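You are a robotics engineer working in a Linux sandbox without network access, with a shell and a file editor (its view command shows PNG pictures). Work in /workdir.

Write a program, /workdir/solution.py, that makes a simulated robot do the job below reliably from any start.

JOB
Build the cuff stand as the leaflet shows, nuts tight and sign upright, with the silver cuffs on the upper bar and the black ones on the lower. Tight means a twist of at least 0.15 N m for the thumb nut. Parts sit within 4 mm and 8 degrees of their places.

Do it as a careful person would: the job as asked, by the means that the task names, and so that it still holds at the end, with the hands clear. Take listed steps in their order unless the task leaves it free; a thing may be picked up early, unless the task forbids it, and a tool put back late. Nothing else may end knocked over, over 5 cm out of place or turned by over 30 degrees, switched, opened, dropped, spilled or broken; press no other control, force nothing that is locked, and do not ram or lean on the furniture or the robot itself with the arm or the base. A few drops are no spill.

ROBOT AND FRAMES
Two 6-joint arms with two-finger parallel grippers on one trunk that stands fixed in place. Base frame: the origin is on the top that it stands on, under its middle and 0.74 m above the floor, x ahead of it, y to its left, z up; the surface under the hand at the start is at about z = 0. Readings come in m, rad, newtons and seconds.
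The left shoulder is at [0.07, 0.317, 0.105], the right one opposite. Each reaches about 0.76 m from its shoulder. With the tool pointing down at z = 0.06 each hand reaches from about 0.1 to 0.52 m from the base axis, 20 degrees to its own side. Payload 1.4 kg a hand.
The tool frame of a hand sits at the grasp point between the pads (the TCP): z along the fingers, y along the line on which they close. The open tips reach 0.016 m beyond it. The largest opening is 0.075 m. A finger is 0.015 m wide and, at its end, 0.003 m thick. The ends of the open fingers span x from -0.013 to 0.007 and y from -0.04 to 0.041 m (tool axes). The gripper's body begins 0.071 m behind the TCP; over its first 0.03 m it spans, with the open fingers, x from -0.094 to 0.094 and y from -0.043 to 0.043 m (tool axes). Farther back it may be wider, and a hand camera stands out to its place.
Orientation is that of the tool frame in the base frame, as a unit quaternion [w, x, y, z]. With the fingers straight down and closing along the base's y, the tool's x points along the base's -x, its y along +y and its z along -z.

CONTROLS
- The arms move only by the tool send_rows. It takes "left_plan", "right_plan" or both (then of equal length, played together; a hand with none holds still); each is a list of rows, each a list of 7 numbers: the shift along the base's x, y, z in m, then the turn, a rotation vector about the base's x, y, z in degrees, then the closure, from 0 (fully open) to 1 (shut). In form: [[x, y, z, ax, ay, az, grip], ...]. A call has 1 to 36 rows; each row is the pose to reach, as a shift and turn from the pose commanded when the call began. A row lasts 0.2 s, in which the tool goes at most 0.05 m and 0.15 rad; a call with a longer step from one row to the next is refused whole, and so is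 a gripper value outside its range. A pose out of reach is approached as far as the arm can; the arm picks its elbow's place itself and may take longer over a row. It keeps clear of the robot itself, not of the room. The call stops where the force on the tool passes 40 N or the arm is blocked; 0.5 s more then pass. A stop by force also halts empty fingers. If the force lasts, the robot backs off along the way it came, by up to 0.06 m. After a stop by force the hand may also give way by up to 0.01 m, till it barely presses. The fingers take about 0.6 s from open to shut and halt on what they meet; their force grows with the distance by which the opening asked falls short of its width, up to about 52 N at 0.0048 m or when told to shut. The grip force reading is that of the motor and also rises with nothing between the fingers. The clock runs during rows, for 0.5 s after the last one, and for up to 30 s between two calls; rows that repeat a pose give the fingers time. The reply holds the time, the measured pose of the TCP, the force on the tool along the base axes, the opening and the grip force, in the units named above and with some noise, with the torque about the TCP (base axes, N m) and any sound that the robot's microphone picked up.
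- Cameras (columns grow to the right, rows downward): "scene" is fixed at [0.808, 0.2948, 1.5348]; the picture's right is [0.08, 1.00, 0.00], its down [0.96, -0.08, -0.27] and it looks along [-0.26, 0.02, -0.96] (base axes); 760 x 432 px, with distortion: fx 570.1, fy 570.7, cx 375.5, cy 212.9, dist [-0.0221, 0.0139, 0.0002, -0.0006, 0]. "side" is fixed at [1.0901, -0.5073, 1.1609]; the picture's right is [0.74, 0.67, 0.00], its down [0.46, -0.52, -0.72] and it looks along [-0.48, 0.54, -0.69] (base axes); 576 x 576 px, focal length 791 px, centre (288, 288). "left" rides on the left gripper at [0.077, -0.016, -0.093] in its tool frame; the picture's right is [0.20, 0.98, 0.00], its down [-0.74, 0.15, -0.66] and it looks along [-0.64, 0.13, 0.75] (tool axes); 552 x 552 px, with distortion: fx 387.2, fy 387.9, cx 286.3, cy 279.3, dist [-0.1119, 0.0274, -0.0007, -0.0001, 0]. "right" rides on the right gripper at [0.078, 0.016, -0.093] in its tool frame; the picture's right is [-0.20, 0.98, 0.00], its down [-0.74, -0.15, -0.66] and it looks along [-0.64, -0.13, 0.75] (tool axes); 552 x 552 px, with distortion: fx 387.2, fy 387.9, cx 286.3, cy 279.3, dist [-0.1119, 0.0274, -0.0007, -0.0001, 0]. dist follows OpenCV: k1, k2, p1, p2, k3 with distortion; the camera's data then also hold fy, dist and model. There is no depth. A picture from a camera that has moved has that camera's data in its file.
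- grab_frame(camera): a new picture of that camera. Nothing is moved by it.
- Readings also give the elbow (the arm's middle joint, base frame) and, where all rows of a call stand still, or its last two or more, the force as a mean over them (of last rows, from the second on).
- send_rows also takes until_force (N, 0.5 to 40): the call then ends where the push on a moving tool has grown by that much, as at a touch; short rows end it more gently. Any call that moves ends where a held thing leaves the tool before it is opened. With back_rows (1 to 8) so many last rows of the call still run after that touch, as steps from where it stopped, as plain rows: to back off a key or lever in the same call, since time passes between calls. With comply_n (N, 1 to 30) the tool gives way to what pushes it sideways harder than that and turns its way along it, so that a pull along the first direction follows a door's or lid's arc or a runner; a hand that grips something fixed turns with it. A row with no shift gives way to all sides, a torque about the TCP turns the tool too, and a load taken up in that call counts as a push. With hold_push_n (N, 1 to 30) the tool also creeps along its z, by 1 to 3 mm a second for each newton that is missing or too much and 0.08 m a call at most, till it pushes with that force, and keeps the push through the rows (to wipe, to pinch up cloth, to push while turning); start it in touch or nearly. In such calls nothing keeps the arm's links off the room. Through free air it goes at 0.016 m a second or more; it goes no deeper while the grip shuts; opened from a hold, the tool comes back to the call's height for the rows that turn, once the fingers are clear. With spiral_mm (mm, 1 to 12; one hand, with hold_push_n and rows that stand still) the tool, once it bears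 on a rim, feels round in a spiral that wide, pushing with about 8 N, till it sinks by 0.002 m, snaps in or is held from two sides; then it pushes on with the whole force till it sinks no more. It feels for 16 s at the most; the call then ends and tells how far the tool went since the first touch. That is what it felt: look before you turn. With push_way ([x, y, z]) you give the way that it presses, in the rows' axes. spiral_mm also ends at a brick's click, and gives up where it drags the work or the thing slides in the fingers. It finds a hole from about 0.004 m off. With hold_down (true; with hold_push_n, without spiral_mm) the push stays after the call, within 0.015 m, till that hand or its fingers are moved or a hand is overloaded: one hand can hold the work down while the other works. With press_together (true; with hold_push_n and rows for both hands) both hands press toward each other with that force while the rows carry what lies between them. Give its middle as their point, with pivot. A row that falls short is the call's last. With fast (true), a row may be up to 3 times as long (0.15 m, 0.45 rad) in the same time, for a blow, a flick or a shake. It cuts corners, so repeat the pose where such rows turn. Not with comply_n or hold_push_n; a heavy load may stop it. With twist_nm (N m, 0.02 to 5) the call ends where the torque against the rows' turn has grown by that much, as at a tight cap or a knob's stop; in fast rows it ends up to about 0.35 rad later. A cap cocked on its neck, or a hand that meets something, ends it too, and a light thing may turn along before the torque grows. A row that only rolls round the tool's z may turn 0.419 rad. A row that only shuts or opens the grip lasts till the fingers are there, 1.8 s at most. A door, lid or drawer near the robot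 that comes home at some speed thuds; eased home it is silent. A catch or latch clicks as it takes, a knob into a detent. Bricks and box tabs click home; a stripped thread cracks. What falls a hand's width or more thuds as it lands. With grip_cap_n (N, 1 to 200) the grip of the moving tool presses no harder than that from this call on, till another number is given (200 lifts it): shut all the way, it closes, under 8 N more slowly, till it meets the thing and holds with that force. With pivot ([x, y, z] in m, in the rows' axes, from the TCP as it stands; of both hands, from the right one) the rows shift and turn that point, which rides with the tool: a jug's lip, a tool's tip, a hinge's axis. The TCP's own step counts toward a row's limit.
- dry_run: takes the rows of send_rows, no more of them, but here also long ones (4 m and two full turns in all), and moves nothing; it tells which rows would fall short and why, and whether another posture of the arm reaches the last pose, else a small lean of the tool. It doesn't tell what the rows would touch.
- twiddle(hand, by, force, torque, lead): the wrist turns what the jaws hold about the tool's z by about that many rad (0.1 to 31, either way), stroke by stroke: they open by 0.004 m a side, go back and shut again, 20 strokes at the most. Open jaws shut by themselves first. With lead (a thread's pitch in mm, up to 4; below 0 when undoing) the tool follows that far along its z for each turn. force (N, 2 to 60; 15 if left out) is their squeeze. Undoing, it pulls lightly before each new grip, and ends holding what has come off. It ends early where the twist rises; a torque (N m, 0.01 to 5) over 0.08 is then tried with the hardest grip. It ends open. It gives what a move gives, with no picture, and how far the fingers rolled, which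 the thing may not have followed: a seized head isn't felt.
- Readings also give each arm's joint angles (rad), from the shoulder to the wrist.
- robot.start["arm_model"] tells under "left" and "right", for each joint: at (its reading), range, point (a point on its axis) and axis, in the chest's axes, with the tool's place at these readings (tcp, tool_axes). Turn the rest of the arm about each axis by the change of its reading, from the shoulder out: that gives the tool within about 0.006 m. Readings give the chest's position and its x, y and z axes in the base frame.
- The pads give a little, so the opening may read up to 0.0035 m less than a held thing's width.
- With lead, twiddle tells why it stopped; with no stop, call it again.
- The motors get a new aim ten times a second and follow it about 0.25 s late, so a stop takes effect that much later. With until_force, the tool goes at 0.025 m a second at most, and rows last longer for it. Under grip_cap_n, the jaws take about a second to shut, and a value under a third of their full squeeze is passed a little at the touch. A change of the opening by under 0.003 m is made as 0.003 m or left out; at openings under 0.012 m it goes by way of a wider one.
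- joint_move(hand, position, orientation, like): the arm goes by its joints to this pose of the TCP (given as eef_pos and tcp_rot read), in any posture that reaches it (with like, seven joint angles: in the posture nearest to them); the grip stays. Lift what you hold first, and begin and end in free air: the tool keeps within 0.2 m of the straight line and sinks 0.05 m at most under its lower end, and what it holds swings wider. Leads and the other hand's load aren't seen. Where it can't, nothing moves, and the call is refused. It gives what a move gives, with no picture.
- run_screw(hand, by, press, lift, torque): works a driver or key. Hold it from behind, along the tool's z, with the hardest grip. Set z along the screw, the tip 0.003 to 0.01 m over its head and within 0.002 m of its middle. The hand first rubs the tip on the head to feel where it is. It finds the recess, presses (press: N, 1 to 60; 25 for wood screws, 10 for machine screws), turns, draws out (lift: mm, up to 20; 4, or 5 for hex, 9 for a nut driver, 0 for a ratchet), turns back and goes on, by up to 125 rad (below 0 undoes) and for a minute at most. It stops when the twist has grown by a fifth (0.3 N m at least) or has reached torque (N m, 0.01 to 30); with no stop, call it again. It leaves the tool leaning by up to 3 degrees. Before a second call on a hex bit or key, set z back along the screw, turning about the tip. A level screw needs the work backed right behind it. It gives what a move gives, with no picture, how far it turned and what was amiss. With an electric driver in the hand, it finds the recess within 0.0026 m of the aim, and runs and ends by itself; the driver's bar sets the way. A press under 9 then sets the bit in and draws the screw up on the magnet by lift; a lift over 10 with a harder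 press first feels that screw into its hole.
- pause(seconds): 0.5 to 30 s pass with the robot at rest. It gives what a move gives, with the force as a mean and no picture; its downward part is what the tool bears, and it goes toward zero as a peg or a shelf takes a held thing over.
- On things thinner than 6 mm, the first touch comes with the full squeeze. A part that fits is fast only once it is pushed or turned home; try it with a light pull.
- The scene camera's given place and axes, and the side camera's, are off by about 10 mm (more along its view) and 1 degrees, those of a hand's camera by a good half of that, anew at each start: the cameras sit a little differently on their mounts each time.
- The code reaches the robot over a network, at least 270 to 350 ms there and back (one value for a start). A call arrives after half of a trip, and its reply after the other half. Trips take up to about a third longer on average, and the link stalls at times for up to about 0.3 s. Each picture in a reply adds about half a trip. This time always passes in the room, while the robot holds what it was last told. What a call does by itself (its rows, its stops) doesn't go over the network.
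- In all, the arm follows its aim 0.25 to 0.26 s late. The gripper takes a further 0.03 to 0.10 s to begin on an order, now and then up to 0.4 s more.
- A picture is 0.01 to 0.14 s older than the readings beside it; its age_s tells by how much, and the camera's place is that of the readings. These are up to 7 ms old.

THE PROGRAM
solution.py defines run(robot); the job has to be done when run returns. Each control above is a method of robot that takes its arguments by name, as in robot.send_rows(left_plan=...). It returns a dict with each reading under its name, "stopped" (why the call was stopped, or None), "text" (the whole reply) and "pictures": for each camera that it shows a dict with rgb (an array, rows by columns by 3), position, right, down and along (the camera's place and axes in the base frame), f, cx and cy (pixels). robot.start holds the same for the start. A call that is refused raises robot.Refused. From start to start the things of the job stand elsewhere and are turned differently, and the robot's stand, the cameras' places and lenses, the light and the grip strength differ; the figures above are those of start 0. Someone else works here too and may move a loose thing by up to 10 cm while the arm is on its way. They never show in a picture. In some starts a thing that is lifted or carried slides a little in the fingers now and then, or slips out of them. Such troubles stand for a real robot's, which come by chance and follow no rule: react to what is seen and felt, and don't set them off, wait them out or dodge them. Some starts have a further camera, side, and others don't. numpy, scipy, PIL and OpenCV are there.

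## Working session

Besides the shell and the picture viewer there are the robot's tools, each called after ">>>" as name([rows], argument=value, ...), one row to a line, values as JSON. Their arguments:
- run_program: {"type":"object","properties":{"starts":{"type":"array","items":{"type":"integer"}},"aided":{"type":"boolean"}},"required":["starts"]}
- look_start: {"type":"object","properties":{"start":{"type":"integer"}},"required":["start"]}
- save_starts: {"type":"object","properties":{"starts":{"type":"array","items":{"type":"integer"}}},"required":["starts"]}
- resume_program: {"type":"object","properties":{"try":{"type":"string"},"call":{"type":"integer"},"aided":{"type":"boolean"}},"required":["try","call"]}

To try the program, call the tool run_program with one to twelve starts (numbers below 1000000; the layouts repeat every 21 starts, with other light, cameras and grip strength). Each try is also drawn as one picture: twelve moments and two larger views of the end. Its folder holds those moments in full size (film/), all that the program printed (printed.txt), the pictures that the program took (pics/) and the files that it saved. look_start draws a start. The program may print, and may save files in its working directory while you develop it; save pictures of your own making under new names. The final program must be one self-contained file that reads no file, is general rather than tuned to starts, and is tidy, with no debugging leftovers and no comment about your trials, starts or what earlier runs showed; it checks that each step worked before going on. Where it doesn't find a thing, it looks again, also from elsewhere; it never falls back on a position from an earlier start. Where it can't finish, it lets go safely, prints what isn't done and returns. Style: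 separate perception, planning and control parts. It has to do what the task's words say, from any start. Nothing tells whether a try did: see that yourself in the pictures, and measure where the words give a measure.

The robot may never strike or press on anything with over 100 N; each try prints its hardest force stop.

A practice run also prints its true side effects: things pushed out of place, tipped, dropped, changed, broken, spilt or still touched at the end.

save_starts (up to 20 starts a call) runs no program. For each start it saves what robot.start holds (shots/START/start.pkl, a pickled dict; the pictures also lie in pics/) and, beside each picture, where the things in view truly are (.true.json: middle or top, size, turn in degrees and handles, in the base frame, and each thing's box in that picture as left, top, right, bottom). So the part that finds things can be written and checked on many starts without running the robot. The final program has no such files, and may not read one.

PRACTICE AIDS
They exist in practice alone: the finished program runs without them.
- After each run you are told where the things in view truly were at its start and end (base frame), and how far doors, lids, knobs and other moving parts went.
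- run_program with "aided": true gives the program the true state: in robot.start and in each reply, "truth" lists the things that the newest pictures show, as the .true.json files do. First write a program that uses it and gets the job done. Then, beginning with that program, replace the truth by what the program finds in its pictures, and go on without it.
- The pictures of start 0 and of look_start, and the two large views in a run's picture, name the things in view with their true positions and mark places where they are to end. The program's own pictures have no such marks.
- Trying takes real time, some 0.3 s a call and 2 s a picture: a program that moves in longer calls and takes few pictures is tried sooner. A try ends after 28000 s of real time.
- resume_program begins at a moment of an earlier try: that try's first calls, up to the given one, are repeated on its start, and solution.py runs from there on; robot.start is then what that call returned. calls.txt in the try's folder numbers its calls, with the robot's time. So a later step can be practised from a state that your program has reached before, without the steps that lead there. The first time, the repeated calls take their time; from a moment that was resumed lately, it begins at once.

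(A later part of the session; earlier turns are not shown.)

```bash
cd /workdir && cat src/f_planning.py
```

```text
from e3_finding import *  # dev


# ----------------------------------------------------------------------------------------------
# Planning: what is in the way, how to hold a part, where to look from, and how to get there
# ----------------------------------------------------------------------------------------------

Grasp = namedtuple('Grasp', 'T width opening cost')
Plan = namedtuple('Plan', 'cost grasp way')
NO_PLAN = Plan(np.inf, None, None)
JOINT_REACH = np.array([0.45, 0.45, 0.35, 0.25, 0.2, 0.13])
BACK_OFF, LIFT, LET_GO, STROKE_STEP = 0.045, 0.035, 0.009, 6 * DEG
HOLE_OPENING, HOLE_GRIP = 0.069, (TALL_Y - SHORT_Y - HOLE) * MM
OVER_THINGS = 0.085


class Room:
    """The things that the arm has to keep clear of. A lenient room is for checking a move that is under way."""

    def __init__(self, belief, placed, lenient=False):
        self.belief, self.arm, self.stand, self.placed = belief, belief.arm, belief.stand, placed
        self.least = (0.0, -1.5 * MM, 1 * MM) if lenient else (2 * DEG, 0.7 * MM, 4 * MM)
        self.solids = [(solid, inverse(T), carry(T, solid.corners).min(0), carry(T, solid.corners).max(0))
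                       for shape, T in placed for solid in shape.solids]

    def plus(self, placed):
        return Room(self.belief, self.placed + placed)

    def gaps(self, centres, radii, horizon=0.04):
        """For each set of balls, its least distance from anything, the table included."""
        low, high = (centres - radii[:, None]).min(1) - horizon, (centres + radii[:, None]).max(1) + horizon
        gaps = np.minimum(low[:, 2] + horizon, horizon)
        for solid, back, least, most in self.solids:
            near = ((low < most) & (high > least)).all(1)
            if near.any():
                gaps[near] = np.minimum(gaps[near], (solid.distance(carry(back, centres[near])) - radii).min(1))
        return gaps

    def side_gaps(self, kind, poses):
        """For a part lying at each pose, its least distance from the things around it."""
        raised = Room(self.belief, [(shape, shift(z=1) @ T) for shape, T in self.placed if shape is not BOARD.shape])
        return raised.gaps(carry(shift(z=1) @ poses, kind.balls[:, :3]), kind.balls[:, 3])

    def clearances(self, postures, openings, held=None):
        """How far the fingers, and how far all the rest, are from touching anything; and how high the hand is."""
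        tools = self.stand @ self.arm.forward(postures)
        links, thick = self.arm.link_balls(postures)
        links = carry(self.stand, links)
        riders = PALM_BALLS if held is None else np.vstack([PALM_BALLS, held])
        centres, fingers = carry(tools, riders[:, :3]), carry(tools, opened_fingers(openings))
        outer = slice(len(PALM_BALLS) - 3, None)
        own = np.linalg.norm(centres[:, outer, None] - links[:, None, :14], axis=-1) - riders[outer, 3:] - thick[:14]
        rest = np.min([self.gaps(centres, riders[:, 3]), self.gaps(links[:, 3:], thick[3:]), own.min((1, 2)) + 0.01,
                       self.arm.own_gap(postures - self.belief.errors[0]) - 3 * MM], axis=0)
        height = np.minimum((centres[..., 2] - riders[:, 3]).min(1), fingers[..., 2].min(1))
        return self.gaps(fingers, FINGER_BALLS[:, 3]), rest, height

    def postures(self, tools):
        return self.arm.backward(inverse(self.stand) @ tools)

    def joint_strain(self, moves):
        """For each row of tool poses, a cost of coming near the joints' ends."""
        room = self.arm.room(self.postures(moves)).min(-1)
        return np.where(room > self.least[0], 2 * np.exp(-np.abs(room) / (5 * DEG)), np.inf)

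    def space_strain(self, moves, openings):
        """For each row of tool poses, a cost of coming near things."""
        count, length = moves.shape[:2]
        gaps = self.clearances(self.postures(moves).reshape(-1, 6), np.repeat(openings, length))
        fingers, rest, _ = (gap.reshape(count, length).min(1) for gap in gaps)
        strain = 2 * np.exp(-np.maximum(fingers, 0) / (2 * MM)) + 4 * np.exp(-np.maximum(rest, 0) / (6 * MM))
        return np.where((fingers > self.least[1]) & (rest > self.least[2]), strain, np.inf)

    def hides(self, point, eyes):
        """For each eye, whether something stands between it and the point."""
        line = point + (eyes - point)[:, None] * np.linspace(0.25, 0.9, 14)[:, None]
        return self.gaps(line, np.zeros(14)) < 0.006


def cheapest(floors, extra, enough=12, batch=60):
    """Costs floors + extra(indices), worked out only for the likeliest candidates; else infinite."""
    costs = np.full(len(floors), np.inf)
    order = np.argsort(floors)[:min(np.isfinite(floors).sum(), 4000)]
    for first in range(0, len(order), batch):
        chosen = order[first:first + batch]
        if (costs <= floors[chosen[0]] + (first > 500) * 10).sum() >= enough:
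            break
        costs[chosen] = floors[chosen] + extra(chosen)
    return costs


def best_of(plans):
    """The cheapest of some pairs of a plan and the part that it is for."""
    return min(plans, key=lambda pair: pair[0].cost, default=(NO_PLAN, None))


def taking(tools):
    """The poses on the way to each grasp and up from it."""
    return np.stack([tools @ shift(z=-BACK_OFF), tools @ shift(z=-BACK_OFF / 2), tools @ shift(z=-0.01), tools,
                     shift(z=LIFT) @ tools], axis=-3)


def leaving(way, grasps):
    """The poses that bring a part along its way with each grasp, and the hand back from its end."""
    tools = np.array(way) @ grasps[..., None, :, :]
    return np.concatenate([tools, tools[..., -1:, :, :] @ shifts(z=[-12, -35])], axis=-3)


def view_strain(kind, grasps):
    """For each grasp, a cost of the part's lower end being at the picture's edge, or the part close to the lens."""
    eyes = grasps @ CAMERA_MOUNT
    rays = unit(kind.shape.corners[:, 2].min() * Z - eyes[:, :3, 3])
    aside = np.arccos((rays * eyes[:, :3, 2]).sum(1))
    return (np.maximum(aside - 26 * DEG, 0) / (8 * DEG)) ** 2 + 5 * np.exp(-kind.shape.distance(eyes[:, :3, 3]) / 0.025)


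def imagined(base):
    """For each step on a base at that pose: its ways, and the shapes that stand by then."""
    places, built = {'base': base}, [(BASE.shape, base)]
    for step in LEAFLET:
        way = places[step.seat] @ step.way
        yield step, [way @ twin for twin in step.kind.twins], built
        places[step.name], built = way[-1], built + [(step.kind.shape, way[-1])]


class Router:
    """Grows a tree of postures from each end till the two meet. Near the ends it needs less margin and height."""
    RAISED = np.array([0, -0.35, 1.35, 0.9, np.pi / 2, 0])

    def __init__(self, room, start, goal, opening, held, margin, height):
        self.room, self.ends, self.opening, self.held = room, np.array([start, goal]), opening, held
        self.margins, self.slopes = np.array([margin, height]), np.array([7.5 * margin, 0.4])
        self.end_gaps = np.minimum(self.gaps(self.ends), self.margins) - [1 * MM, 8 * MM]

    def gaps(self, postures):
        fingers, rest, height = self.room.clearances(postures, np.full(len(postures), self.opening), self.held)
        return np.c_[np.minimum(fingers, rest), height]

    def advance(self, a, b):
        """How far one gets going straight from a to b: b itself, a posture on the way, or None."""
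        postures = np.linspace(a, b, int(np.abs(b - a) @ JOINT_REACH / 0.012) + 2)
        away = np.linalg.norm((postures[:, None] - self.ends) * JOINT_REACH, axis=2, keepdims=True)
        needed = np.minimum(self.margins, (self.end_gaps + self.slopes * away).min(1))
        for first in range(0, len(postures), 24):
            blocked = np.flatnonzero((self.gaps(postures[first:first + 24]) < needed[first:first + 24]).any(1))
            if len(blocked):
                return postures[first + blocked[0] - 2] if first + blocked[0] > 3 else None
        return b

    def guess(self, random, end, width):
        """A posture to try: the end's pose backed off and lifted, or one between the ends and raised."""
        while True:
            if random.random() < 0.35:
                T = self.room.arm.forward(end) @ shift(z=-0.1 * random.random())
                posture = self.room.arm.backward(shift(z=0.12 * random.random()) @ T)
            else:
                posture = end + random.choice([0, 0.25, 0.5]) * (self.ends.sum(0) - 2 * end)
                posture = posture + random.random() * (self.RAISED - posture) * [0, 1, 1, 1, 0.6, 0.3]
            posture = posture + random.standard_normal(6) * random.random() * width / JOINT_REACH
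            if self.room.arm.room(posture) > 4 * DEG:
                return posture

    def search(self, random, tries):
        trees = [[[end]] for end in self.ends]

        def grow(tree, aim):
            path = min(tree, key=lambda path: np.linalg.norm((path[-1] - aim) * JOINT_REACH))
            reached = self.advance(path[-1], aim)
            if reached is not None:
                tree.append([*path, reached])
            return reached

        if grow(trees[0], trees[1][0][0]) is trees[1][0][0]:
            return self.ends[1:]
        for k in range(tries):
            reached = grow(trees[k % 2], self.guess(random, self.ends[k % 2], 0.02 + 0.1 * k / tries))
            if reached is not None and grow(trees[1 - k % 2], reached) is reached:
                return self.shortened(trees[0][-1] + trees[1][-1][-2::-1])
        return None

    def shortened(self, path):
        kept = [0]
        while kept[-1] < len(path) - 1:
            here = kept[-1]
            kept.append(next((k for k in range(len(path) - 1, here + 1, -1)
                              if self.advance(path[here], path[k]) is path[k]), here + 1))
        return np.array(path)[kept[1:]]


class Planner:
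    def __init__(self, belief):
        self.belief, self.arm = belief, belief.arm
        self.random = np.random.default_rng(1)
        self.pools = {}

    def margin(self):
        """The clearance to keep on the way, which is wider as long as the arm's errors are unknown."""
        belief = self.belief
        doubt = belief.spot_doubt(belief.hand, belief.base) if belief.base.state == SURE else 1.0
        return min(0.018 + 1.5 * doubt, 0.039)

    def room(self, *leave_out, lenient=False):
        belief = self.belief
        placed = [(body.kind.shape, belief.where(body)) for body in belief.things()
                  if body.parent is not belief.hand and body not in leave_out]
        return Room(belief, belief.fixtures() + placed, lenient)

    def pool(self, kind):
        """Many grasps of a part in which only the pads come near it."""
        if kind not in self.pools:
            tools, widths, costs = kind.grasps(self.random, 6000)
            openings = np.minimum(widths + self.random.choice([9, 14, 20], len(widths)) * MM, FULL_OPENING)
            fingers = kind.shape.distance(carry(tools, opened_fingers(widths + 4 * MM))) - FINGER_BALLS[:, 3]
            palm = (kind.shape.distance(carry(tools, PALM_BALLS[:, :3])) - PALM_BALLS[:, 3]).min(1)
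            costs = costs + 4 * np.exp(-np.abs(palm) / (4 * MM)) + 2 * np.exp(-(openings - widths) / (6 * MM))
            good = (fingers.min(1) > 1 * MM) & (palm > 3 * MM)
            if kind.rest is not None:
                ups = np.unique(np.round([(kind.rest @ twin)[2] for twin in kind.twins], 5), axis=0)
                balls = np.concatenate([opened_fingers(openings), np.tile(PALM_BALLS[:, :3], (len(tools), 1, 1))], 1)
                balls, radii = carry(tools, balls), np.r_[FINGER_BALLS[:, 3], PALM_BALLS[:, 3] + 5 * MM]
                good &= np.max([(balls @ up[:3] + up[3] - radii).min(1) for up in ups], axis=0) > 1.5 * MM
            costs = costs + view_strain(kind, tools)
            self.pools[kind] = Grasp(tools[good], widths[good], openings[good], costs[good])
        return self.pools[kind]

    def transfer(self, kind, start, ways, room):
        """The best plan to take a part at start and bring it along one of the ways."""
        pool, ways = self.pool(kind), np.array(ways)
        takes = taking(start @ pool.T)
        usable = np.flatnonzero(np.isfinite(room.joint_strain(takes)))
        usable = self.random.permutation(usable)[:20000 // len(ways)]
        leaves = np.array([leaving(way, pool.T[usable]) for way in ways])
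        floors = pool.cost[usable] + room.joint_strain(takes[usable]) + room.joint_strain(leaves)

        def extra(chosen):
            way, k = np.unravel_index(chosen, floors.shape)
            strain = room.space_strain(takes[usable[k]], pool.opening[usable[k]])
            go = np.isfinite(strain)
            if go.any():
                strain[go] += room.space_strain(leaves[way[go], k[go]], pool.width[usable[k[go]]] + LET_GO)
            return strain

        costs = cheapest(floors.ravel(), extra, 3)
        if not np.isfinite(costs).any():
            return NO_PLAN
        way, k = np.unravel_index(costs.argmin(), floors.shape)
        return Plan(costs.min(), Grasp(*(field[usable[k]] for field in pool)), ways[way])

    def can_take(self, body, grasp):
        room, moves = self.room(body, lenient=True), taking(self.belief.where(body) @ grasp.T)[None]
        return np.isfinite(room.joint_strain(moves)[0]) and np.isfinite(room.space_strain(moves, [grasp.opening])[0])

    def way_for(self, body, ways):
        """The best of the ways for the part as it sits in the fingers."""
        room, moves = self.room(lenient=True), np.array([leaving(way, inverse(body.T)) for way in ways])
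        openings = np.full(len(moves), min(self.belief.opening + LET_GO, FULL_OPENING))
        costs = cheapest(room.joint_strain(moves), lambda k: room.space_strain(moves[k], openings[k]), 1)
        if not np.isfinite(costs).any():
            raise Trouble(f'there is no way for the {body.name} as it sits in the fingers')
        return ways[costs.argmin()]

    def lay_down(self, body):
        """A way to a free place for the part in the fingers."""
        kind, twins = body.kind, np.array(body.kind.twins)
        twins = twins[np.argsort((kind.rest @ twins @ inverse(body.T))[:, 2, 2])[:2]]
        rests = (self.free_rests(kind, self.room())[:, None] @ twins).reshape(-1, 4, 4)
        if not len(rests):
            raise Trouble(f'there is no free place for the {body.name}')
        return self.way_for(body, np.stack([shift(z=LIFT) @ rests, rests], axis=1))

    def best_grasps(self, kind, moves, openings, room, count=40):
        """The pool's indices that serve best for one of the stacks of moves, and their costs."""
        pool = self.pool(kind)
        floors = pool.cost + room.joint_strain(moves)
        floors = floors + self.random.random(floors.shape)
        flat, openings = moves.reshape(-1, *moves.shape[2:]), np.tile(openings, len(moves))
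        costs = cheapest(floors.ravel(), lambda k: room.space_strain(flat[k], openings[k]), 2 * count)
        costs = costs.reshape(floors.shape).min(0)
        best = np.argsort(costs)[:min(count, np.isfinite(costs).sum())]
        return best, costs[best]

    def free_rests(self, kind, room, count=250):
        """Poses in which a part could lie on a free, handy place of the board."""
        board, tries = self.belief.board.T, 25 * count
        spots = board @ shifts(self.random.uniform(-400, 400, tries), self.random.uniform(-150, 150, tries))
        rests = spots @ turns(Z, self.random.uniform(-np.pi, np.pi, tries)) @ kind.rest
        corners = carry(inverse(board) @ rests, kind.shape.corners)
        reach = np.linalg.norm(rests[:, :2, 3] - self.arm.foot[:2], axis=1)
        rests = rests[(np.abs(corners[..., :2]) < [0.405, 0.155]).all((1, 2)) & (reach > 0.17) & (reach < 0.46)]
        return rests[room.side_gaps(kind, rests) > 0.018][:count]

    def from_rest(self, kind, indices, costs):
        """For these grasps of the pool, the twins with which they come from above at a part that lies."""
        twins = np.array(kind.twins)
        which, twin = np.nonzero((kind.rest @ twins @ self.pool(kind).T[indices, None])[..., 2, 2] < -0.5)
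        keep = self.random.permutation(len(which))[:120]
        return indices[which[keep]], twins[twin[keep]], costs[which[keep]]

    def regrasp(self, kind, start, ways, room, later):
        """A plan that lays a part down where, in the later room, it can be taken anew for one of the ways."""
        pool, rests = self.pool(kind), self.free_rests(kind, later)
        ways = np.array(ways)[self.random.permutation(len(ways))[:6]]
        sides = [self.from_rest(kind, *self.best_grasps(kind, moves, openings, around, 80)) for moves, openings, around in (
            (taking(start @ pool.T)[None], pool.opening, room),
            (np.array([leaving(way, pool.T) for way in ways]), pool.width + LET_GO, later))]
        best = NO_PLAN
        if not (len(rests) and all(len(indices) for indices, _, _ in sides)):
            return best
        moves = [taking(rests[:, None] @ twins @ pool.T[indices]) for indices, twins, _ in sides]
        floors = [costs + room.joint_strain(move) for (_, _, costs), move in zip(sides, moves)]
        for k in np.argsort(floors[0].min(1) + floors[1].min(1))[:40]:
            first, last = (cheapest(floor[k], lambda i: around.space_strain(move[k, i], pool.opening[indices[i]]), 1, 20)
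                           for (indices, _, _), move, floor, around in zip(sides, moves, floors, (room, later)))
            if first.min() + last.min() < best.cost:
                index, twin, _ = (field[first.argmin()] for field in sides[0])
                way = np.array([shift(z=LIFT) @ rests[k] @ twin, rests[k] @ twin])
                best = Plan(first.min() + last.min(), Grasp(*(field[index] for field in pool)), way)
        return best

    def take_strain(self, body, room):
        """How hard it is to pick up a part, going by its tenth best grasp."""
        pool = self.pool(body.kind)
        costs = self.best_grasps(body.kind, taking(body.T @ pool.T)[None], pool.opening, room, 10)[1]
        return costs[-1] if len(costs) == 10 else np.inf

    def stand_strain(self, base):
        """Builds the stand in thought on a base at that pose: how hard the hardest steps would be."""
        bare = self.room(*(body for body in self.belief.things() if body.kind not in (BOARD, HOLDER)))
        costs = []
        for step, ways, built in imagined(base):
            if step.kind not in (SIGN, NUT):
                pool = self.pool(step.kind)
                moves = np.array([leaving(way, pool.T) for way in ways])
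                found = self.best_grasps(step.kind, moves, pool.width + LET_GO, bare.plus(built), 20)[1]
                costs.append(found[-1] if len(found) == 20 else 10)
        return np.linalg.norm(costs)

    def handy(self, base):
        """Whether the stand can be built with ease on a base at that pose."""
        out = base[:3, 3] - self.belief.foot.T[:3, 3]
        skew = abs(wrap(heading(base[:3, 1]) - heading(out)))
        return (0.215 < np.hypot(*out[:2]) < 0.375 and -60 * DEG < heading(out) < 40 * DEG
                and 15 * DEG < skew < 73 * DEG and self.stand_strain(base) < 10)

    def base_move(self, count=6000):
        """A plan that brings the base to a handy place, slot toward the arm."""
        belief, random = self.belief, self.random
        start, board = belief.base.T, belief.board.T
        room, foot = self.room(belief.base), belief.foot.T[:3, 3]
        bearing, reach = random.uniform(-55, 35, count) * DEG, random.uniform(0.23, 0.36, count)
        skew = random.choice([-1, 1], count) * random.uniform(20, 68, count) * DEG
        goals = turns(Z, bearing + skew - np.pi / 2)
        goals[:, :3, 3] = np.c_[foot[:2] + reach[:, None] * np.c_[np.cos(bearing), np.sin(bearing)],
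                                np.full(count, BOARD_TOP + BASE_HEIGHT)]
        over = (np.abs(carry(inverse(board) @ goals, BASE.shape.corners)[..., :2]) - [0.42, 0.17]).max((1, 2))
        gaps = room.side_gaps(BASE, goals)
        costs = (((np.abs(skew) - 48 * DEG) / (18 * DEG)) ** 2 + ((reach - 0.3) / 0.05) ** 2 + np.maximum(over, 0) / 0.02
                 + np.linalg.norm(goals[:, :2, 3] - start[:2, 3], axis=1) / 0.15 + 3 * np.exp(-np.abs(gaps) / 0.015))
        order = [k for k in np.argsort(costs) if gaps[k] > 0.008 and over[k] < 0.04]
        plans = []
        for k in order[:400]:
            if any(apart(goals[k], plan.way[-1])[0] < 0.03 and apart(goals[k], plan.way[-1])[1] < 0.2 for plan in plans):
                continue
            plan = self.base_carry(start, goals[k], room)
            if plan.grasp:
                plans.append(plan._replace(cost=plan.cost + costs[k] + self.stand_strain(goals[k])))
                if len(plans) == 4:
                    break
        return min(plans, key=lambda plan: plan.cost, default=NO_PLAN)

    def base_carry(self, start, goal, room):
        """The lowest way for the base, held with a fingertip in each of its holes."""
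        best, shares = NO_PLAN, np.linspace(0, 1, 17)
        twist = wrap(heading(goal[:3, 0]) - heading(start[:3, 0]))
        for angle in (twist, twist - np.copysign(2 * np.pi, twist)):
            path = turns(Z, heading(start[:3, 0]) + shares * angle)
            path[:, :3, 3] = goal[:3, 3] + (1 - shares[:, None]) * (start[:3, 3] - goal[:3, 3]) * [1, 1, 0]
            for grasp, shallow in BASE.hole_grasps:
                for lift in (0.015, 0.03, 0.065, 0.08):
                    way = np.array([start, *(shift(z=lift) @ path), goal])
                    tools = np.array([shift(z=0.03) @ start, *way, shift(z=0.03) @ goal])[None] @ grasp
                    cost = room.joint_strain(tools)[0] + lift / 0.03 + shallow
                    if cost < best.cost and room.gaps(carry(way[1:-1], BASE.balls[:, :3]), BASE.balls[:, 3]).min() > 0.01:
                        cost += room.space_strain(tools, [HOLE_OPENING])[0]
                        if cost < best.cost:
                            best = Plan(cost, Grasp(grasp, HOLE_GRIP, HOLE_OPENING, 0), way)
        return best

    def base_drag(self):
        """A plan that drags the base a little toward the middle of the arm's reach, shut fingertips in one hole."""
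        start, room, best = self.belief.base.T, self.room(self.belief.base), NO_PLAN
        for bearing, length in itertools.product(np.arange(-180, 180, 15) * DEG, (0.03, 0.045, 0.06)):
            way = shifts(*np.outer([np.cos(bearing), np.sin(bearing), 0], np.linspace(0, length, 4) / MM)) @ start
            gap = room.side_gaps(BASE, way[1:]).min()
            reach = np.linalg.norm((way[-1] - self.belief.foot.T)[:2, 3])
            for hook in BASE.hooks if gap > 0.006 else []:
                tools = np.array([shift(z=0.03) @ start, *way])[None] @ hook
                cost = abs(reach - 0.27) / 0.01 + 4 * np.exp(-gap / 0.01) + room.joint_strain(tools)[0]
                if cost < best.cost:
                    cost += room.space_strain(tools, [0.0])[0]
                    best = Plan(cost, Grasp(hook, 0, 0, 0), way) if cost < best.cost else best
        if not best.grasp:
            raise Trouble('there is no way to move the base')
        return best

    def nut_stroke(self, nut):
        """The widest clockwise swing of the tool about a nut's centre, and where to come in and out."""
        post, best = nut.parent, []
        bar = self.belief.where(post) @ shift(z=(post.kind.body + BAR_WIDTH / 2) * MM)
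        room = self.room(nut).plus([(BAR.shape, bar @ turn(Z, angle * DEG) @ shift(z=3 * MM)) for angle in (-9, 5)])
        heights = post.kind.body + BAR_WIDTH + NUT_HEIGHT / 2 + np.array([1, THREAD])
        centres = shifts(*(carry(self.belief.where(post), heights[:, None] * Z * MM) / MM).T)
        swing = turns(Z, np.arange(2 * np.pi, -2 * np.pi, -STROKE_STEP))
        for tilt in (0, 15, 25, 32, 38, 44):
            tools = swing @ shift(z=0.0035) @ turn(Y, (180 - tilt) * DEG) @ shift(x=0.0003, z=-0.01)
            moves = centres @ tools[:, None]
            good = room.joint_strain(moves) < 1
            good[good] = room.space_strain(moves[good], np.full(good.sum(), 0.036)) < 2.5
            ends = np.flatnonzero(np.diff(np.r_[0, good, 0])).reshape(-1, 2)
            for first, last in ends:
                if min(last - first, 24) > len(best) + 2:
                    spare = max(last - first - 24, 0) // 2
                    best = tools[first + spare:last - spare]
        if len(best) < 5:
            raise Trouble('no room to turn the nut')
        return best, room.joint_strain(centres @ best[:, None] @ shift(z=-0.03)).argmin()

    def viewpoint(self, point, near, distance, target=None, held=None, count=900):
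        """A posture close to near in which the hand camera sees the point past the fingertips."""
        random, room = self.random, self.room()
        tools = (turns(Z, random.uniform(-np.pi, np.pi, count)) @ turns(Y, random.uniform(-70, 15, count) * DEG)
                 @ turn(Y, np.pi))
        rays = unit(np.c_[random.uniform(-0.1, 0.15, count), random.uniform(-0.42, -0.22, count), np.ones(count)])
        ranges = distance * random.uniform(0.9, 1.5, count)
        seen = carry(self.belief.camera.T, rays * ranges[:, None])
        tools[:, :3, 3] = point - np.einsum('nij,nj->ni', tools[:, :3, :3], seen)
        postures, eyes = room.postures(tools), (tools @ self.belief.camera.T)[:, :3, 3]
        floors = (room.joint_strain(tools[:, None]) + 2 * ranges / distance + 2 * (1 - unit(eyes - point)[:, 2])
                  + 5 * np.linalg.norm((np.nan_to_num(postures) - near) * JOINT_REACH, axis=1))
        others, margin = self.room(target), self.margin()

        def extra(k):
            fingers, rest, height = room.clearances(postures[k], np.full(len(k), self.belief.opening), held)
            clear = (np.minimum(fingers, rest) > margin) & (height > OVER_THINGS + margin / 2)
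            return np.where(clear, 3.0 * others.hides(point, eyes[k]), np.inf)

        costs = cheapest(floors, extra, 1)
        if not np.isfinite(costs).any():
            raise Trouble('there is no place to look from')
        return postures[costs.argmin()]

    def route(self, start, goal, opening, held=None):
        """Postures that lead from start to goal: high up and well clear of everything, where there is room."""
        room, wide = self.room(), self.margin()
        for margin, height, tries in ((wide, OVER_THINGS, 100), (0.7 * wide, OVER_THINGS, 150), (0.7 * wide, 0, 200),
                                      (0.4 * wide, 0, 500)):
            corners = Router(room, start, goal, opening, held, margin, height).search(self.random, tries)
            if corners is not None:
                return corners
        raise Trouble('there is no free way for the arm')
```

```bash
cd /workdir && cat src/g_control.py src/h_skills.py
```

```text
from f_planning import *  # dev
VERBOSE = True  # dev


# ----------------------------------------------------------------------------------------------
# Control: rows for the left hand. Postures and poses are the true ones, as the belief has them
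# ----------------------------------------------------------------------------------------------

def read_pose(reply, side='left'):
    return pose(reply[f'{side}_eef_pos'], Rotation.from_quat(np.roll(reply[f'{side}_tcp_rot'], -1)).as_matrix())


class Hand:
    ROW_SHIFT, ROW_TURN, MOST_ROWS = 0.045, 0.14, 36
    SOFTNESS = 1 / np.array([300, 300, 300, 13, 13, 13])

    def __init__(self, robot, belief):
        self.robot, self.belief, self.arm = robot, belief, belief.arm
        self._read(robot.start)
        self._take_measured_pose()
        self.asked_opening, self.squeeze = belief.opening, 200

    def _read(self, reply):
        self.reply = reply
        self.belief.arrive(self.arm.backward(read_pose(reply)))
        self.belief.opening = reply['left_width']

    def _take_measured_pose(self):
        self.aim, self.target, self.trim = read_pose(self.reply), self.belief.posture, np.zeros(6)

    @property
    def T(self):
        return self.belief.where(self.belief.hand)

    @property
    def wanted(self):
        """The pose that the tool was last sent to."""
        return self.belief.stand @ self.arm.forward(self.belief.true_postures(self.target))

    @property
    def posture(self):
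        return self.belief.true_postures(self.belief.posture)

    def posture_for(self, T):
        return self.arm.backward(inverse(self.belief.stand) @ T)

    def play(self, readings, opening=None, push=0.0, midway=False):
        """One row for each posture, given as the joints are to read it. The fingers move first, or midway."""
        openings = np.full(len(readings), self.asked_opening)
        if opening not in (None, self.asked_opening):
            if not midway:
                readings, openings = [self.target, *readings], np.r_[opening, openings]
            openings[max(len(readings) // 2 - 1, 0) * midway:] = self.asked_opening = opening
        readings, closures = np.array(readings), np.clip(1 - openings / FULL_OPENING, 0, 1)
        load = self.belief.load - push / 9.81
        sag = self.SOFTNESS * (self.arm.weight_torques(readings, load) - self.arm.weight_torques(readings, 0))
        aims = self.arm.forward(readings + self.trim - sag)
        for first in range(0, len(aims), self.MOST_ROWS):
            part = slice(first, first + self.MOST_ROWS)
            rows = [[*(T[:3, 3] - self.aim[:3, 3]), *rotation_vector(T[:3, :3] @ self.aim[:3, :3].T) / DEG, closure]
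                    for T, closure in zip(aims[part], closures[part])]
            try:
                reply = self.robot.send_rows(left_plan=np.array(rows).tolist(), grip_cap_n=self.squeeze)
            except self.robot.Refused as refusal:
                raise Trouble(f'a move was refused ({refusal})') from None
            self._read(reply)
            if VERBOSE: print('     >', len(rows), 'rows t', reply['time'], 'trail', np.round(motion_between(self.arm.forward(readings[part][-1]), read_pose(reply))[:3] @ read_pose(reply)[:3, :3].T * 1000, 1), np.round((self.belief.posture - readings[part][-1]) / DEG, 1), 'F', reply['left_contact_force'], 'T', reply['left_torque'], 'w', reply['left_width'], reply['left_grip_force'], *[l for l in reply['text'].split('\n') if not l.startswith(('left_', 'right_', 'chest', 'time', 'left joints allow'))])  # dev
            self.aim, self.target = aims[part][-1], readings[part][-1]
            if reply['stopped'] or 'as far as the arm can' in reply['text']:
                self._take_measured_pose()
                raise Trouble(f"the arm was stopped ({reply['stopped'] or 'out of reach'})")

    def paced(self, corners, pace):
        """Rows that lead through these postures, starting and ending gently."""
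        fine = np.vstack([corners[0], *(np.linspace(a, b, int(np.abs(b - a).max() / 0.01) + 2)[1:]
                                        for a, b in zip(corners, corners[1:]))])
        tools = self.arm.forward(fine)
        moved = np.linalg.norm(np.diff(tools[:, :3, 3], axis=0), axis=1)
        turned = np.linalg.norm(np.diff(tools[:, :3, :3], axis=0), axis=(1, 2)) / np.sqrt(2)
        way = np.r_[0, np.cumsum(np.maximum(moved / self.ROW_SHIFT, turned / self.ROW_TURN) / pace + 1e-9)]
        count = int(way[-1] + 2.7)
        speeds = np.minimum(np.minimum(np.arange(count), np.arange(count)[::-1]) * 0.4 + 0.4, 1)
        marks = np.cumsum(speeds) / speeds.sum() * way[-1]
        return np.stack([np.interp(marks, way, joint) for joint in fine.T], axis=1)

    def follow(self, postures, pace=0.95, opening=None):
        """Moves straight in the joints' space from posture to posture, slowing down at each."""
        corners = [self.target, *self.belief.readings_for(np.array(postures))]
        self.play(np.vstack([self.paced(pair, pace) for pair in zip(corners, corners[1:])]), opening, midway=True)

    def line(self, *poses, pace=0.3, opening=None, push=0.0):
        """Moves the tool along straight lines through the poses."""
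        steps = [blend(A, B, share) for A, B in zip((self.wanted, *poses), poses) for share in np.linspace(0, 1, 7)[1:]]
        postures = self.posture_for(np.array(steps))
        if np.isnan(postures).any():
            raise Trouble('a pose is out of reach')
        self.play(self.paced([self.target, *self.belief.readings_for(postures)], pace), opening, push)

    def learn_trim(self, share=0.6):
        """In free air: from now on, lead the soft joints by a share of what they trail."""
        self.trim = np.clip(self.trim + share * (self.target - self.belief.posture), -0.05, 0.05)

    def settle(self, T, within=0.9 * MM, tries=3):
        """Brings the tool to the pose in free air."""
        self.line(T)
        for _ in range(tries):
            distance, angle = apart(self.T, T)
            if distance < within and angle < within / 0.08:
                break
            self.learn_trim(0.7)
            self.line(T)

    def grip(self, opening, squeeze=200):
        self.squeeze = squeeze
        self.play([self.target], opening)
from g_control import *  # dev


# ----------------------------------------------------------------------------------------------
# Control: the skills, each of which looks before it acts and checks afterwards
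# ----------------------------------------------------------------------------------------------

# Places (mm) to try around the aim: along the hand camera's view, where it is least sure, and across.
PROBES = np.array([(0, 0), (-2, 0), (2, 0), (0, 1.5), (0, -1.5), (-4, 0), (4, 0), (0, 0), (-2, 1.5), (2, -1.5), (2, 1.5),
                   (-2, -1.5)])
NUT_OPENING = 0.035
STIFF, TIGHT = 0.12, 0.3  # N m beyond the wrist's own friction


class Worker:
    def __init__(self, robot):
        arm = Arm(robot.start['arm_model']['left'], np.array(robot.start['chest position']))
        self.belief = Belief(arm, arm.backward(read_pose(robot.start)), read_pose(robot.start, 'right'))
        self.eyes, self.scout = Eyes(robot, self.belief), Scout(robot, self.belief)
        self.planner, self.hand = Planner(self.belief), Hand(robot, self.belief)
        self.held = self.grasp = None
        self.way_out, self.out_opening = [], None

    # Getting about

    def held_balls(self):
        if self.held:
            return np.c_[carry(self.held.T, self.held.kind.balls[:, :3]), self.held.kind.balls[:, 3]]

    def tool_for(self, T, seat=None):
        """The tool's pose that puts the held part at T, in the world or on a seat."""
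        return (T if seat is None else self.belief.where(seat) @ T) @ inverse(self.held.T)

    def travel(self, posture, opening=None):
        if np.isnan(posture).any():
            raise Trouble('a pose is out of reach')
        route = self.planner.route(self.hand.posture, posture, max(self.belief.opening, opening or 0), self.held_balls())
        self.way_out = []
        self.hand.trim *= 0
        self.hand.follow(route, opening=opening)

    def come_near(self, T, opening=None):
        """Travels to where work among the things begins, and makes sure that none has been moved to there."""
        self.travel(self.hand.posture_for(T), opening)
        self.scout.notice_moves()
        for body in self.belief.stock:
            if body.state == SIGHTED and apart(body.T, T)[0] < 0.2:
                raise Trouble(f'the {body.name} seems to have been moved')

    def back_out(self):
        """After trouble: forgets a part that has been lost, and goes back the way the hand came."""
        hand, way = self.hand, self.way_out
        if self.held:
            hand.grip(0, hand.squeeze)
            if self.belief.opening < 0.3 * self.grasp.width:
                self.scout.give_up_on(self.held)
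                self.held, self.belief.load = None, 0.0
        if way:
            nearest = np.argmin([np.dot(apart(hand.T, T), (1, 0.1)) for T in way])
            self.way_out = []
            hand.line(*way[nearest:], opening=None if self.held else self.out_opening)
        if self.held is self.belief.base:
            self.release_base(self.belief.where(self.held))

    # Looking

    def look(self, *bodies):
        """Takes a picture, learns the arm's errors from it, and tells for each body whether it shows."""
        belief, eyes = self.belief, self.eyes
        eyes.snap()
        if not self.held and belief.opening > 0.03:
            eyes.see_fingers()
        if belief.base.state == SURE and belief.base not in bodies and eyes.share_in_view(belief.base) > 0.15:
            eyes.see(belief.base)
        return [eyes.see(body) for body in bodies]

    def look_toward(self, point, distance, body=None):
        self.travel(self.planner.viewpoint(point, self.hand.posture, distance, body, self.held_balls()))
        self.look()

    def look_at(self, body, distance=0.2):
        self.look_toward(carry(self.belief.where(body), body.kind.shape.corners.mean(0)), distance, body)

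    def look_at_seat(self, seat, degrees):
        """Looks at a seat, or at its post and bar, which may have shifted in their play by about so much."""
        belief = self.belief
        post = seat.parent if seat.kind is BAR else seat
        parts = [post, *(body for body in belief.things() if body.kind is BAR and body.parent is post)]
        if isinstance(post.kind, Post):
            for body in parts:
                belief.loosen(body, spread(0.05, degrees if body is post else (0, 0, degrees)))
        return any(self.look(*parts[::-1]))

    def distrust(self, body, complaint):
        """A thing is not as it was believed to be, so it has to be looked for anew."""
        self.belief.loosen(body, level_spread(self.belief.where(body), (12, 12, 0), (0, 0, 5)))
        body.state = SIGHTED
        raise Trouble(complaint)

    # Taking and letting go

    def grab(self, body, grasp):
        """Closes the fingers on a part."""
        belief, hand = self.belief, self.hand
        if self.held:
            raise Trouble(f'the {self.held.name} is still in the hand')
        self.come_near(belief.where(body) @ grasp.T @ shift(z=-BACK_OFF), grasp.opening)
        self.look()
        if not self.eyes.see_lying(body):
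            self.distrust(belief.holder if body.parent is belief.holder else body, f'the {body.name} is not where it was')
        if not self.planner.can_take(body, grasp):
            raise Trouble(f'the {body.name} lies otherwise than it seemed')
        self.way_out, self.out_opening = [hand.wanted], grasp.opening
        hand.settle(belief.where(body) @ grasp.T @ shift(z=-0.02), 1.5 * MM, 1)
        hand.line(belief.where(body) @ grasp.T)
        hand.grip(0, body.kind.squeeze)
        if not -0.005 < belief.opening - grasp.width < 0.002:
            self.distrust(body, f'the fingers did not close on the {body.name}')
        belief.attach(body, belief.hand)
        self.held, self.grasp, belief.load = body, grasp, body.kind.weight
        belief.loosen(body, self.in_fingers((0.5, 3, 0.5), (3, 0.5, 3)))
        self.square(1)

    def take(self, body, grasp):
        """Grips a part, lifts it a little, and sees how it sits in the fingers."""
        self.grab(body, grasp)
        self.way_out = [shift(z=LIFT) @ self.hand.wanted]
        self.hand.line(*self.way_out)
        self.look()
        self.check_hold()

    def square(self, degrees):
        """Takes in that closing has brought the held part square between the pads, to within so much."""
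        frame = self.belief.between(self.belief.hand, self.held) @ self.grasp.T
        self.belief.observe(frame, pose(), np.linalg.inv(spread((500, 0.4, 500), (degrees, 500, degrees))))

    def in_fingers(self, shifts_mm, turns_deg):
        """A spread of the held part that is given in the tool's axes."""
        A = adjoint(inverse(self.held.T))
        return A @ spread(shifts_mm, turns_deg) @ A.T

    def check_hold(self):
        """Finds in the last picture how the held part sits, allowing for a slide."""
        self.belief.loosen(self.held, self.in_fingers((0.15, 0.1, 0.15), (0.1, 0.2, 0.1)))
        if not any(self.eyes.see(self.held, self.in_fingers((4 * k, 0.3, 4 * k), (k, 6 * k, k))) for k in (1, 3)):
            raise Trouble(f'the {self.held.name} does not show in the fingers')
        if self.held.kind.flat:
            self.square(0.35)

    def let_go(self, T, covariance, seat=None):
        """Opens the fingers a little, leaving the part at T, and backs them away."""
        belief, hand, body = self.belief, self.hand, self.held
        self.held, belief.load = None, 0.0
        belief.place(body, T, covariance, seat)
        self.way_out, self.out_opening = [hand.wanted @ shift(z=-0.035)], min(self.grasp.width + LET_GO, FULL_OPENING)
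        hand.grip(self.out_opening)
        hand.line(*self.way_out)

    def set_down(self, way):
        hand, body = self.hand, self.held
        self.come_near(self.tool_for(way[0]))
        self.look()
        self.check_hold()
        self.way_out = [hand.wanted]
        hand.settle(self.tool_for(shift(z=0.005) @ way[-1]), 1.5 * MM, 1)
        hand.line(self.tool_for(shift(z=-0.001) @ way[-1]))
        self.let_go(way[-1], level_spread(way[-1], (2.5, 2.5, 0.3), (0.3, 0.3, 3)))
        self.look()
        if not self.eyes.see_lying(body):
            self.distrust(body, f'the {body.name} is not where it was put')

    def put_back(self):
        """Frees the hand: the sign goes back into its holder, another part to a free place."""
        belief = self.belief
        if self.held is belief.sign:
            self.insert(belief.holder, self.way_on(belief.holder, INTO_HOLDER))
            self.let_go(INTO_HOLDER[-1], SIGN.play, belief.holder)
        elif self.held:
            self.set_down(self.planner.lay_down(self.held))

    # Moving the base

    def dip_into_base(self, grasp, aside=0.0):
        """Lowers the fingertips into the base's holes, so far aside from the aim; tells how deep they are."""
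        hand, base = self.hand, self.belief.base
        aim = grasp.T @ shift(x=aside)
        for height in (0.004, -0.008):
            if not self.look(base)[0]:
                self.distrust(base, 'the base is not where it was')
            self.way_out, self.out_opening = [shift(z=0.03) @ base.T @ aim], grasp.opening
            (hand.settle if height > 0 else hand.line)(shift(z=height) @ base.T @ aim)
        print('sunk', (base.T @ aim - hand.T)[2, 3])  # dev
        return (base.T @ aim - hand.T)[2, 3]

    def drag_base(self, plan):
        hand, base = self.hand, self.belief.base
        self.come_near(shift(z=0.03) @ base.T @ plan.grasp.T, 0.0)
        if self.dip_into_base(plan.grasp) < 0.003:
            raise Trouble('the fingertips did not get into the hole of the base')
        start, pull = hand.T, (plan.way[-1] - plan.way[0])[:3, 3]
        hand.line(pose(pull + 0.02 * unit(pull) + 0.002 * Z) @ hand.wanted)
        moved = (hand.T - start)[:3, 3] * [1, 1, 0]
        print('dragged', moved, pull)  # dev
        hand.line(pose(moved) @ start)
        self.release_base(pose(moved) @ base.T)

    def carry_base(self, plan):
        belief, hand, base, grasp = self.belief, self.hand, self.belief.base, plan.grasp
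        self.come_near(shift(z=0.03) @ base.T @ grasp.T, grasp.opening)
        for aside in (0, 0, 1.5 * MM, -1.5 * MM):
            self.dip_into_base(grasp, aside)
            hand.grip(0, BASE.squeeze)
            if abs(belief.opening - grasp.width) < 0.003:
                break
            hand.line(*self.way_out, opening=grasp.opening)
        else:
            raise Trouble('the fingertips did not get into the holes of the base')
        belief.attach(base, belief.hand)
        self.held, self.grasp, belief.load = base, grasp, BASE.weight
        tools = [self.tool_for(T) for T in plan.way]
        self.way_out = tools[-2::-1]
        hand.line(tools[1])
        hand.line(*tools[2:-1], pace=0.5)
        hand.line(shift(z=0.001) @ tools[-1])
        self.release_base(plan.way[-1])

    def release_base(self, T):
        """Takes the fingertips out of the base, which stands at about T, and finds it anew."""
        belief, hand, base = self.belief, self.hand, self.belief.base
        if self.held:
            self.held, belief.load = None, 0.0
            hand.line(shift(z=-0.001) @ hand.wanted, opening=HOLE_OPENING)
        level = shift(*T[:2, 3], BOARD_TOP) @ turn(Z, heading(T[:3, 0])) @ BASE.rest
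        belief.place(base, level, spread((4, 4, 0.3), (0.2, 0.2, 3)))
        self.way_out = []
        hand.line(shift(z=0.04) @ hand.wanted)
        if not self.look(base)[0]:
            self.distrust(base, 'the base is not where it was put')

    # Fitting parts; ways are in the seat's axes

    def way_on(self, seat, way):
        """That twin of a way which suits the held part as it sits in the fingers."""
        at = self.belief.where(seat)
        return inverse(at) @ self.planner.way_for(self.held, [at @ way @ twin for twin in self.held.kind.twins])

    def shortfall(self, seat, place):
        """How far the held part is from a place on the seat."""
        return (inverse(self.belief.where(seat)) @ self.belief.where(self.held) - place)[:3, 3]

    def sight_in(self, seat, degrees=0.2):
        """Looks at the held part and its seat together."""
        seen = self.look_at_seat(seat, degrees)
        self.check_hold()
        return seen

    def approach(self, seat, way):
        """Brings the held part to the start of its way."""
        self.come_near(self.tool_for(way[0], seat))
        if not self.sight_in(seat, 1):
            self.distrust(seat if seat.parent is None else self.belief.base, f'the {seat.name} is not where it was')
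        self.planner.way_for(self.held, [self.belief.where(seat) @ way])
        self.out_opening = None

    def line_up(self, seat, place, within):
        """Brings the held part to a place in free air; tells whether it is seen to be there."""
        for _ in range(3):
            self.hand.settle(self.tool_for(place, seat), 0.6 * within, 2)
            self.sight_in(seat)
            print('off', self.shortfall(seat, place) * 1000, motion_between(self.belief.where(seat) @ place, self.belief.where(self.held))[3:] / DEG)  # dev
            if np.linalg.norm(self.shortfall(seat, place)) < within:
                return True
        return False

    def insert(self, seat, way):
        """Lowers the held part into or over its seat, trying places around the aim till it enters."""
        hand, (above, near, _, home) = self.hand, way[:4]
        travel = near[2, 3] - home[2, 3] - 0.003
        probe = min(0.005, travel + 0.0005)
        self.approach(seat, way)
        across = unit((inverse(self.belief.where(seat)) @ hand.T)[:3, 1] * [1, 1, 0])
        for ahead, aside in 0.7 * PROBES[:, ::-1] if self.held.kind is SIGN else PROBES:
            off = pose((ahead * np.cross(Z, across) + aside * across) * MM)
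            self.way_out = [self.tool_for(off @ above, seat)]
            self.line_up(seat, off @ near, 1.5 * MM)
            inside = shift(z=-0.003 - probe) @ off @ near
            hand.line(self.tool_for(inside, seat), pace=0.1)
            print('entered', ahead, aside, self.shortfall(seat, inside) * 1000)  # dev
            if self.shortfall(seat, inside)[2] < probe / 2 and self.push_home(seat, off @ home) < max(travel / 2, 0.002):
                return
            hand.line(self.tool_for(shift(z=0.002) @ off @ near, seat))
        raise Trouble(f'the {self.held.name} does not go in')

    def push_home(self, seat, home):
        """Lowers a part that has entered by small steps, stopping where it sticks; tells how high it has stayed."""
        height = self.shortfall(seat, home)[2]
        for _ in range(2):
            for aim in np.linspace(height, -0.003, int(max(height, 0) / 0.009) + 2)[1:]:
                self.hand.line(self.tool_for(shift(z=aim) @ home, seat), pace=0.2)
                if self.shortfall(seat, home)[2] > aim + 0.004:
                    break
            self.sight_in(seat, 0.5)
            height = self.shortfall(seat, home)[2]
            print('home', self.shortfall(seat, home) * 1000)  # dev
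            if height < 0.002:
                break
        self.hand.line(self.tool_for(shift(z=height - 0.001) @ home, seat))
        return height

    def slide_on(self, bar, way):
        """Slides the held cuff over the end of a bar to its place, and lowers it till it hangs."""
        self.approach(bar, way)
        self.way_out = [self.tool_for(place, bar) for place in way[3::-1]]
        for place in way[1:3]:
            if not self.line_up(bar, place, 0.0025):
                raise Trouble(f'the {self.held.name} does not slide on')
        self.hang(bar, way)

    def hang(self, bar, way):
        self.line_up(bar, way[-2], 0.0017)
        self.hand.line(self.tool_for(way[-1], bar), pace=0.1)

    def start_thread(self, post, way):
        self.hand.line(*(self.tool_for(place, post) for place in way[4:]), pace=0.6, push=2)

    def screw_down(self, nut, post):
        """Turns a nut down its stud, stroke by stroke, till it sits on the bar and bears the twist."""
        belief, hand = self.belief, self.hand
        (stroke, door), twists, stiff = self.planner.nut_stroke(nut), [], False
        descent = shift(z=-PITCH * MM * (len(stroke) - 1) * STROKE_STEP / (2 * np.pi))
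        home = (post.kind.body + BAR_WIDTH + NUT_HEIGHT / 2) * MM

        def tools(first, last):
            return pose(belief.where(nut)[:3, 3]) @ stroke[np.linspace(first, last, abs(last - first) // 3 + 2, dtype=int)]

        def find_nut(degrees):
            belief.loosen(nut, spread((0.15, 0.15, 0.5), 0.1))
            self.look_at_seat(post, degrees)
            if not self.eyes.see(nut, spread((3, 3, 2), 2)):
                raise Trouble(f'the {nut.name} does not show on its stud')

        self.travel(hand.posture_for(tools(door, door)[0] @ shift(z=-0.03)), NUT_OPENING)
        find_nut(1)
        self.way_out, self.out_opening = [*tools(0, door), hand.wanted], NUT_OPENING
        hand.line(tools(door, door)[0])
        hand.line(*tools(door, 0), pace=0.95)
        for count in range(round(1.5 * THREAD * MM / -descent[2, 3])):
            if stiff or count % 4 == 0:
                find_nut(1)
                print('STROKE', count, nut.T[:3, 3] * 1000, home, np.round(twists, 2))  # dev
                hand.line(tools(0, 0)[0])
            down = nut.T[2, 3] < home + 0.002
            if down and (stiff or not twists) and self.bears_twist(belief.where(nut)[:3, 3], twists):
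                break
            hand.squeeze = NUT.squeeze
            hand.line(*tools(0, len(stroke) - 1), pace=0.95, opening=0, push=1)
            twists.append(hand.reply['left_torque'][2])
            stiff = twists[-1] > np.median(twists) + STIFF or nut.T[2, 3] < home - 0.001
            nut.T = nut.T if stiff else descent @ nut.T
            hand.line(*tools(len(stroke) - 1, 0), pace=0.95, opening=NUT_OPENING)
        else:
            raise Trouble(f'the {nut.name} does not get tight')
        hand.line(*tools(0, door), pace=0.95, opening=NUT_OPENING)
        hand.line(hand.wanted @ shift(z=-0.03))

    def bears_twist(self, centre, free_twists):
        """With the hardest grip, twists the nut on by small steps; tells whether it has stood firm."""
        hand, friction = self.hand, np.median(free_twists) if len(free_twists) > 3 else 0.1
        hand.grip(0)
        for _ in range(12):
            hand.line(pose(centre) @ turn(Z, -2 * DEG) @ pose(-centre) @ hand.wanted)
            if hand.reply['left_torque'][2] > friction + TIGHT:
                return True
        hand.grip(NUT_OPENING)
        return False
```

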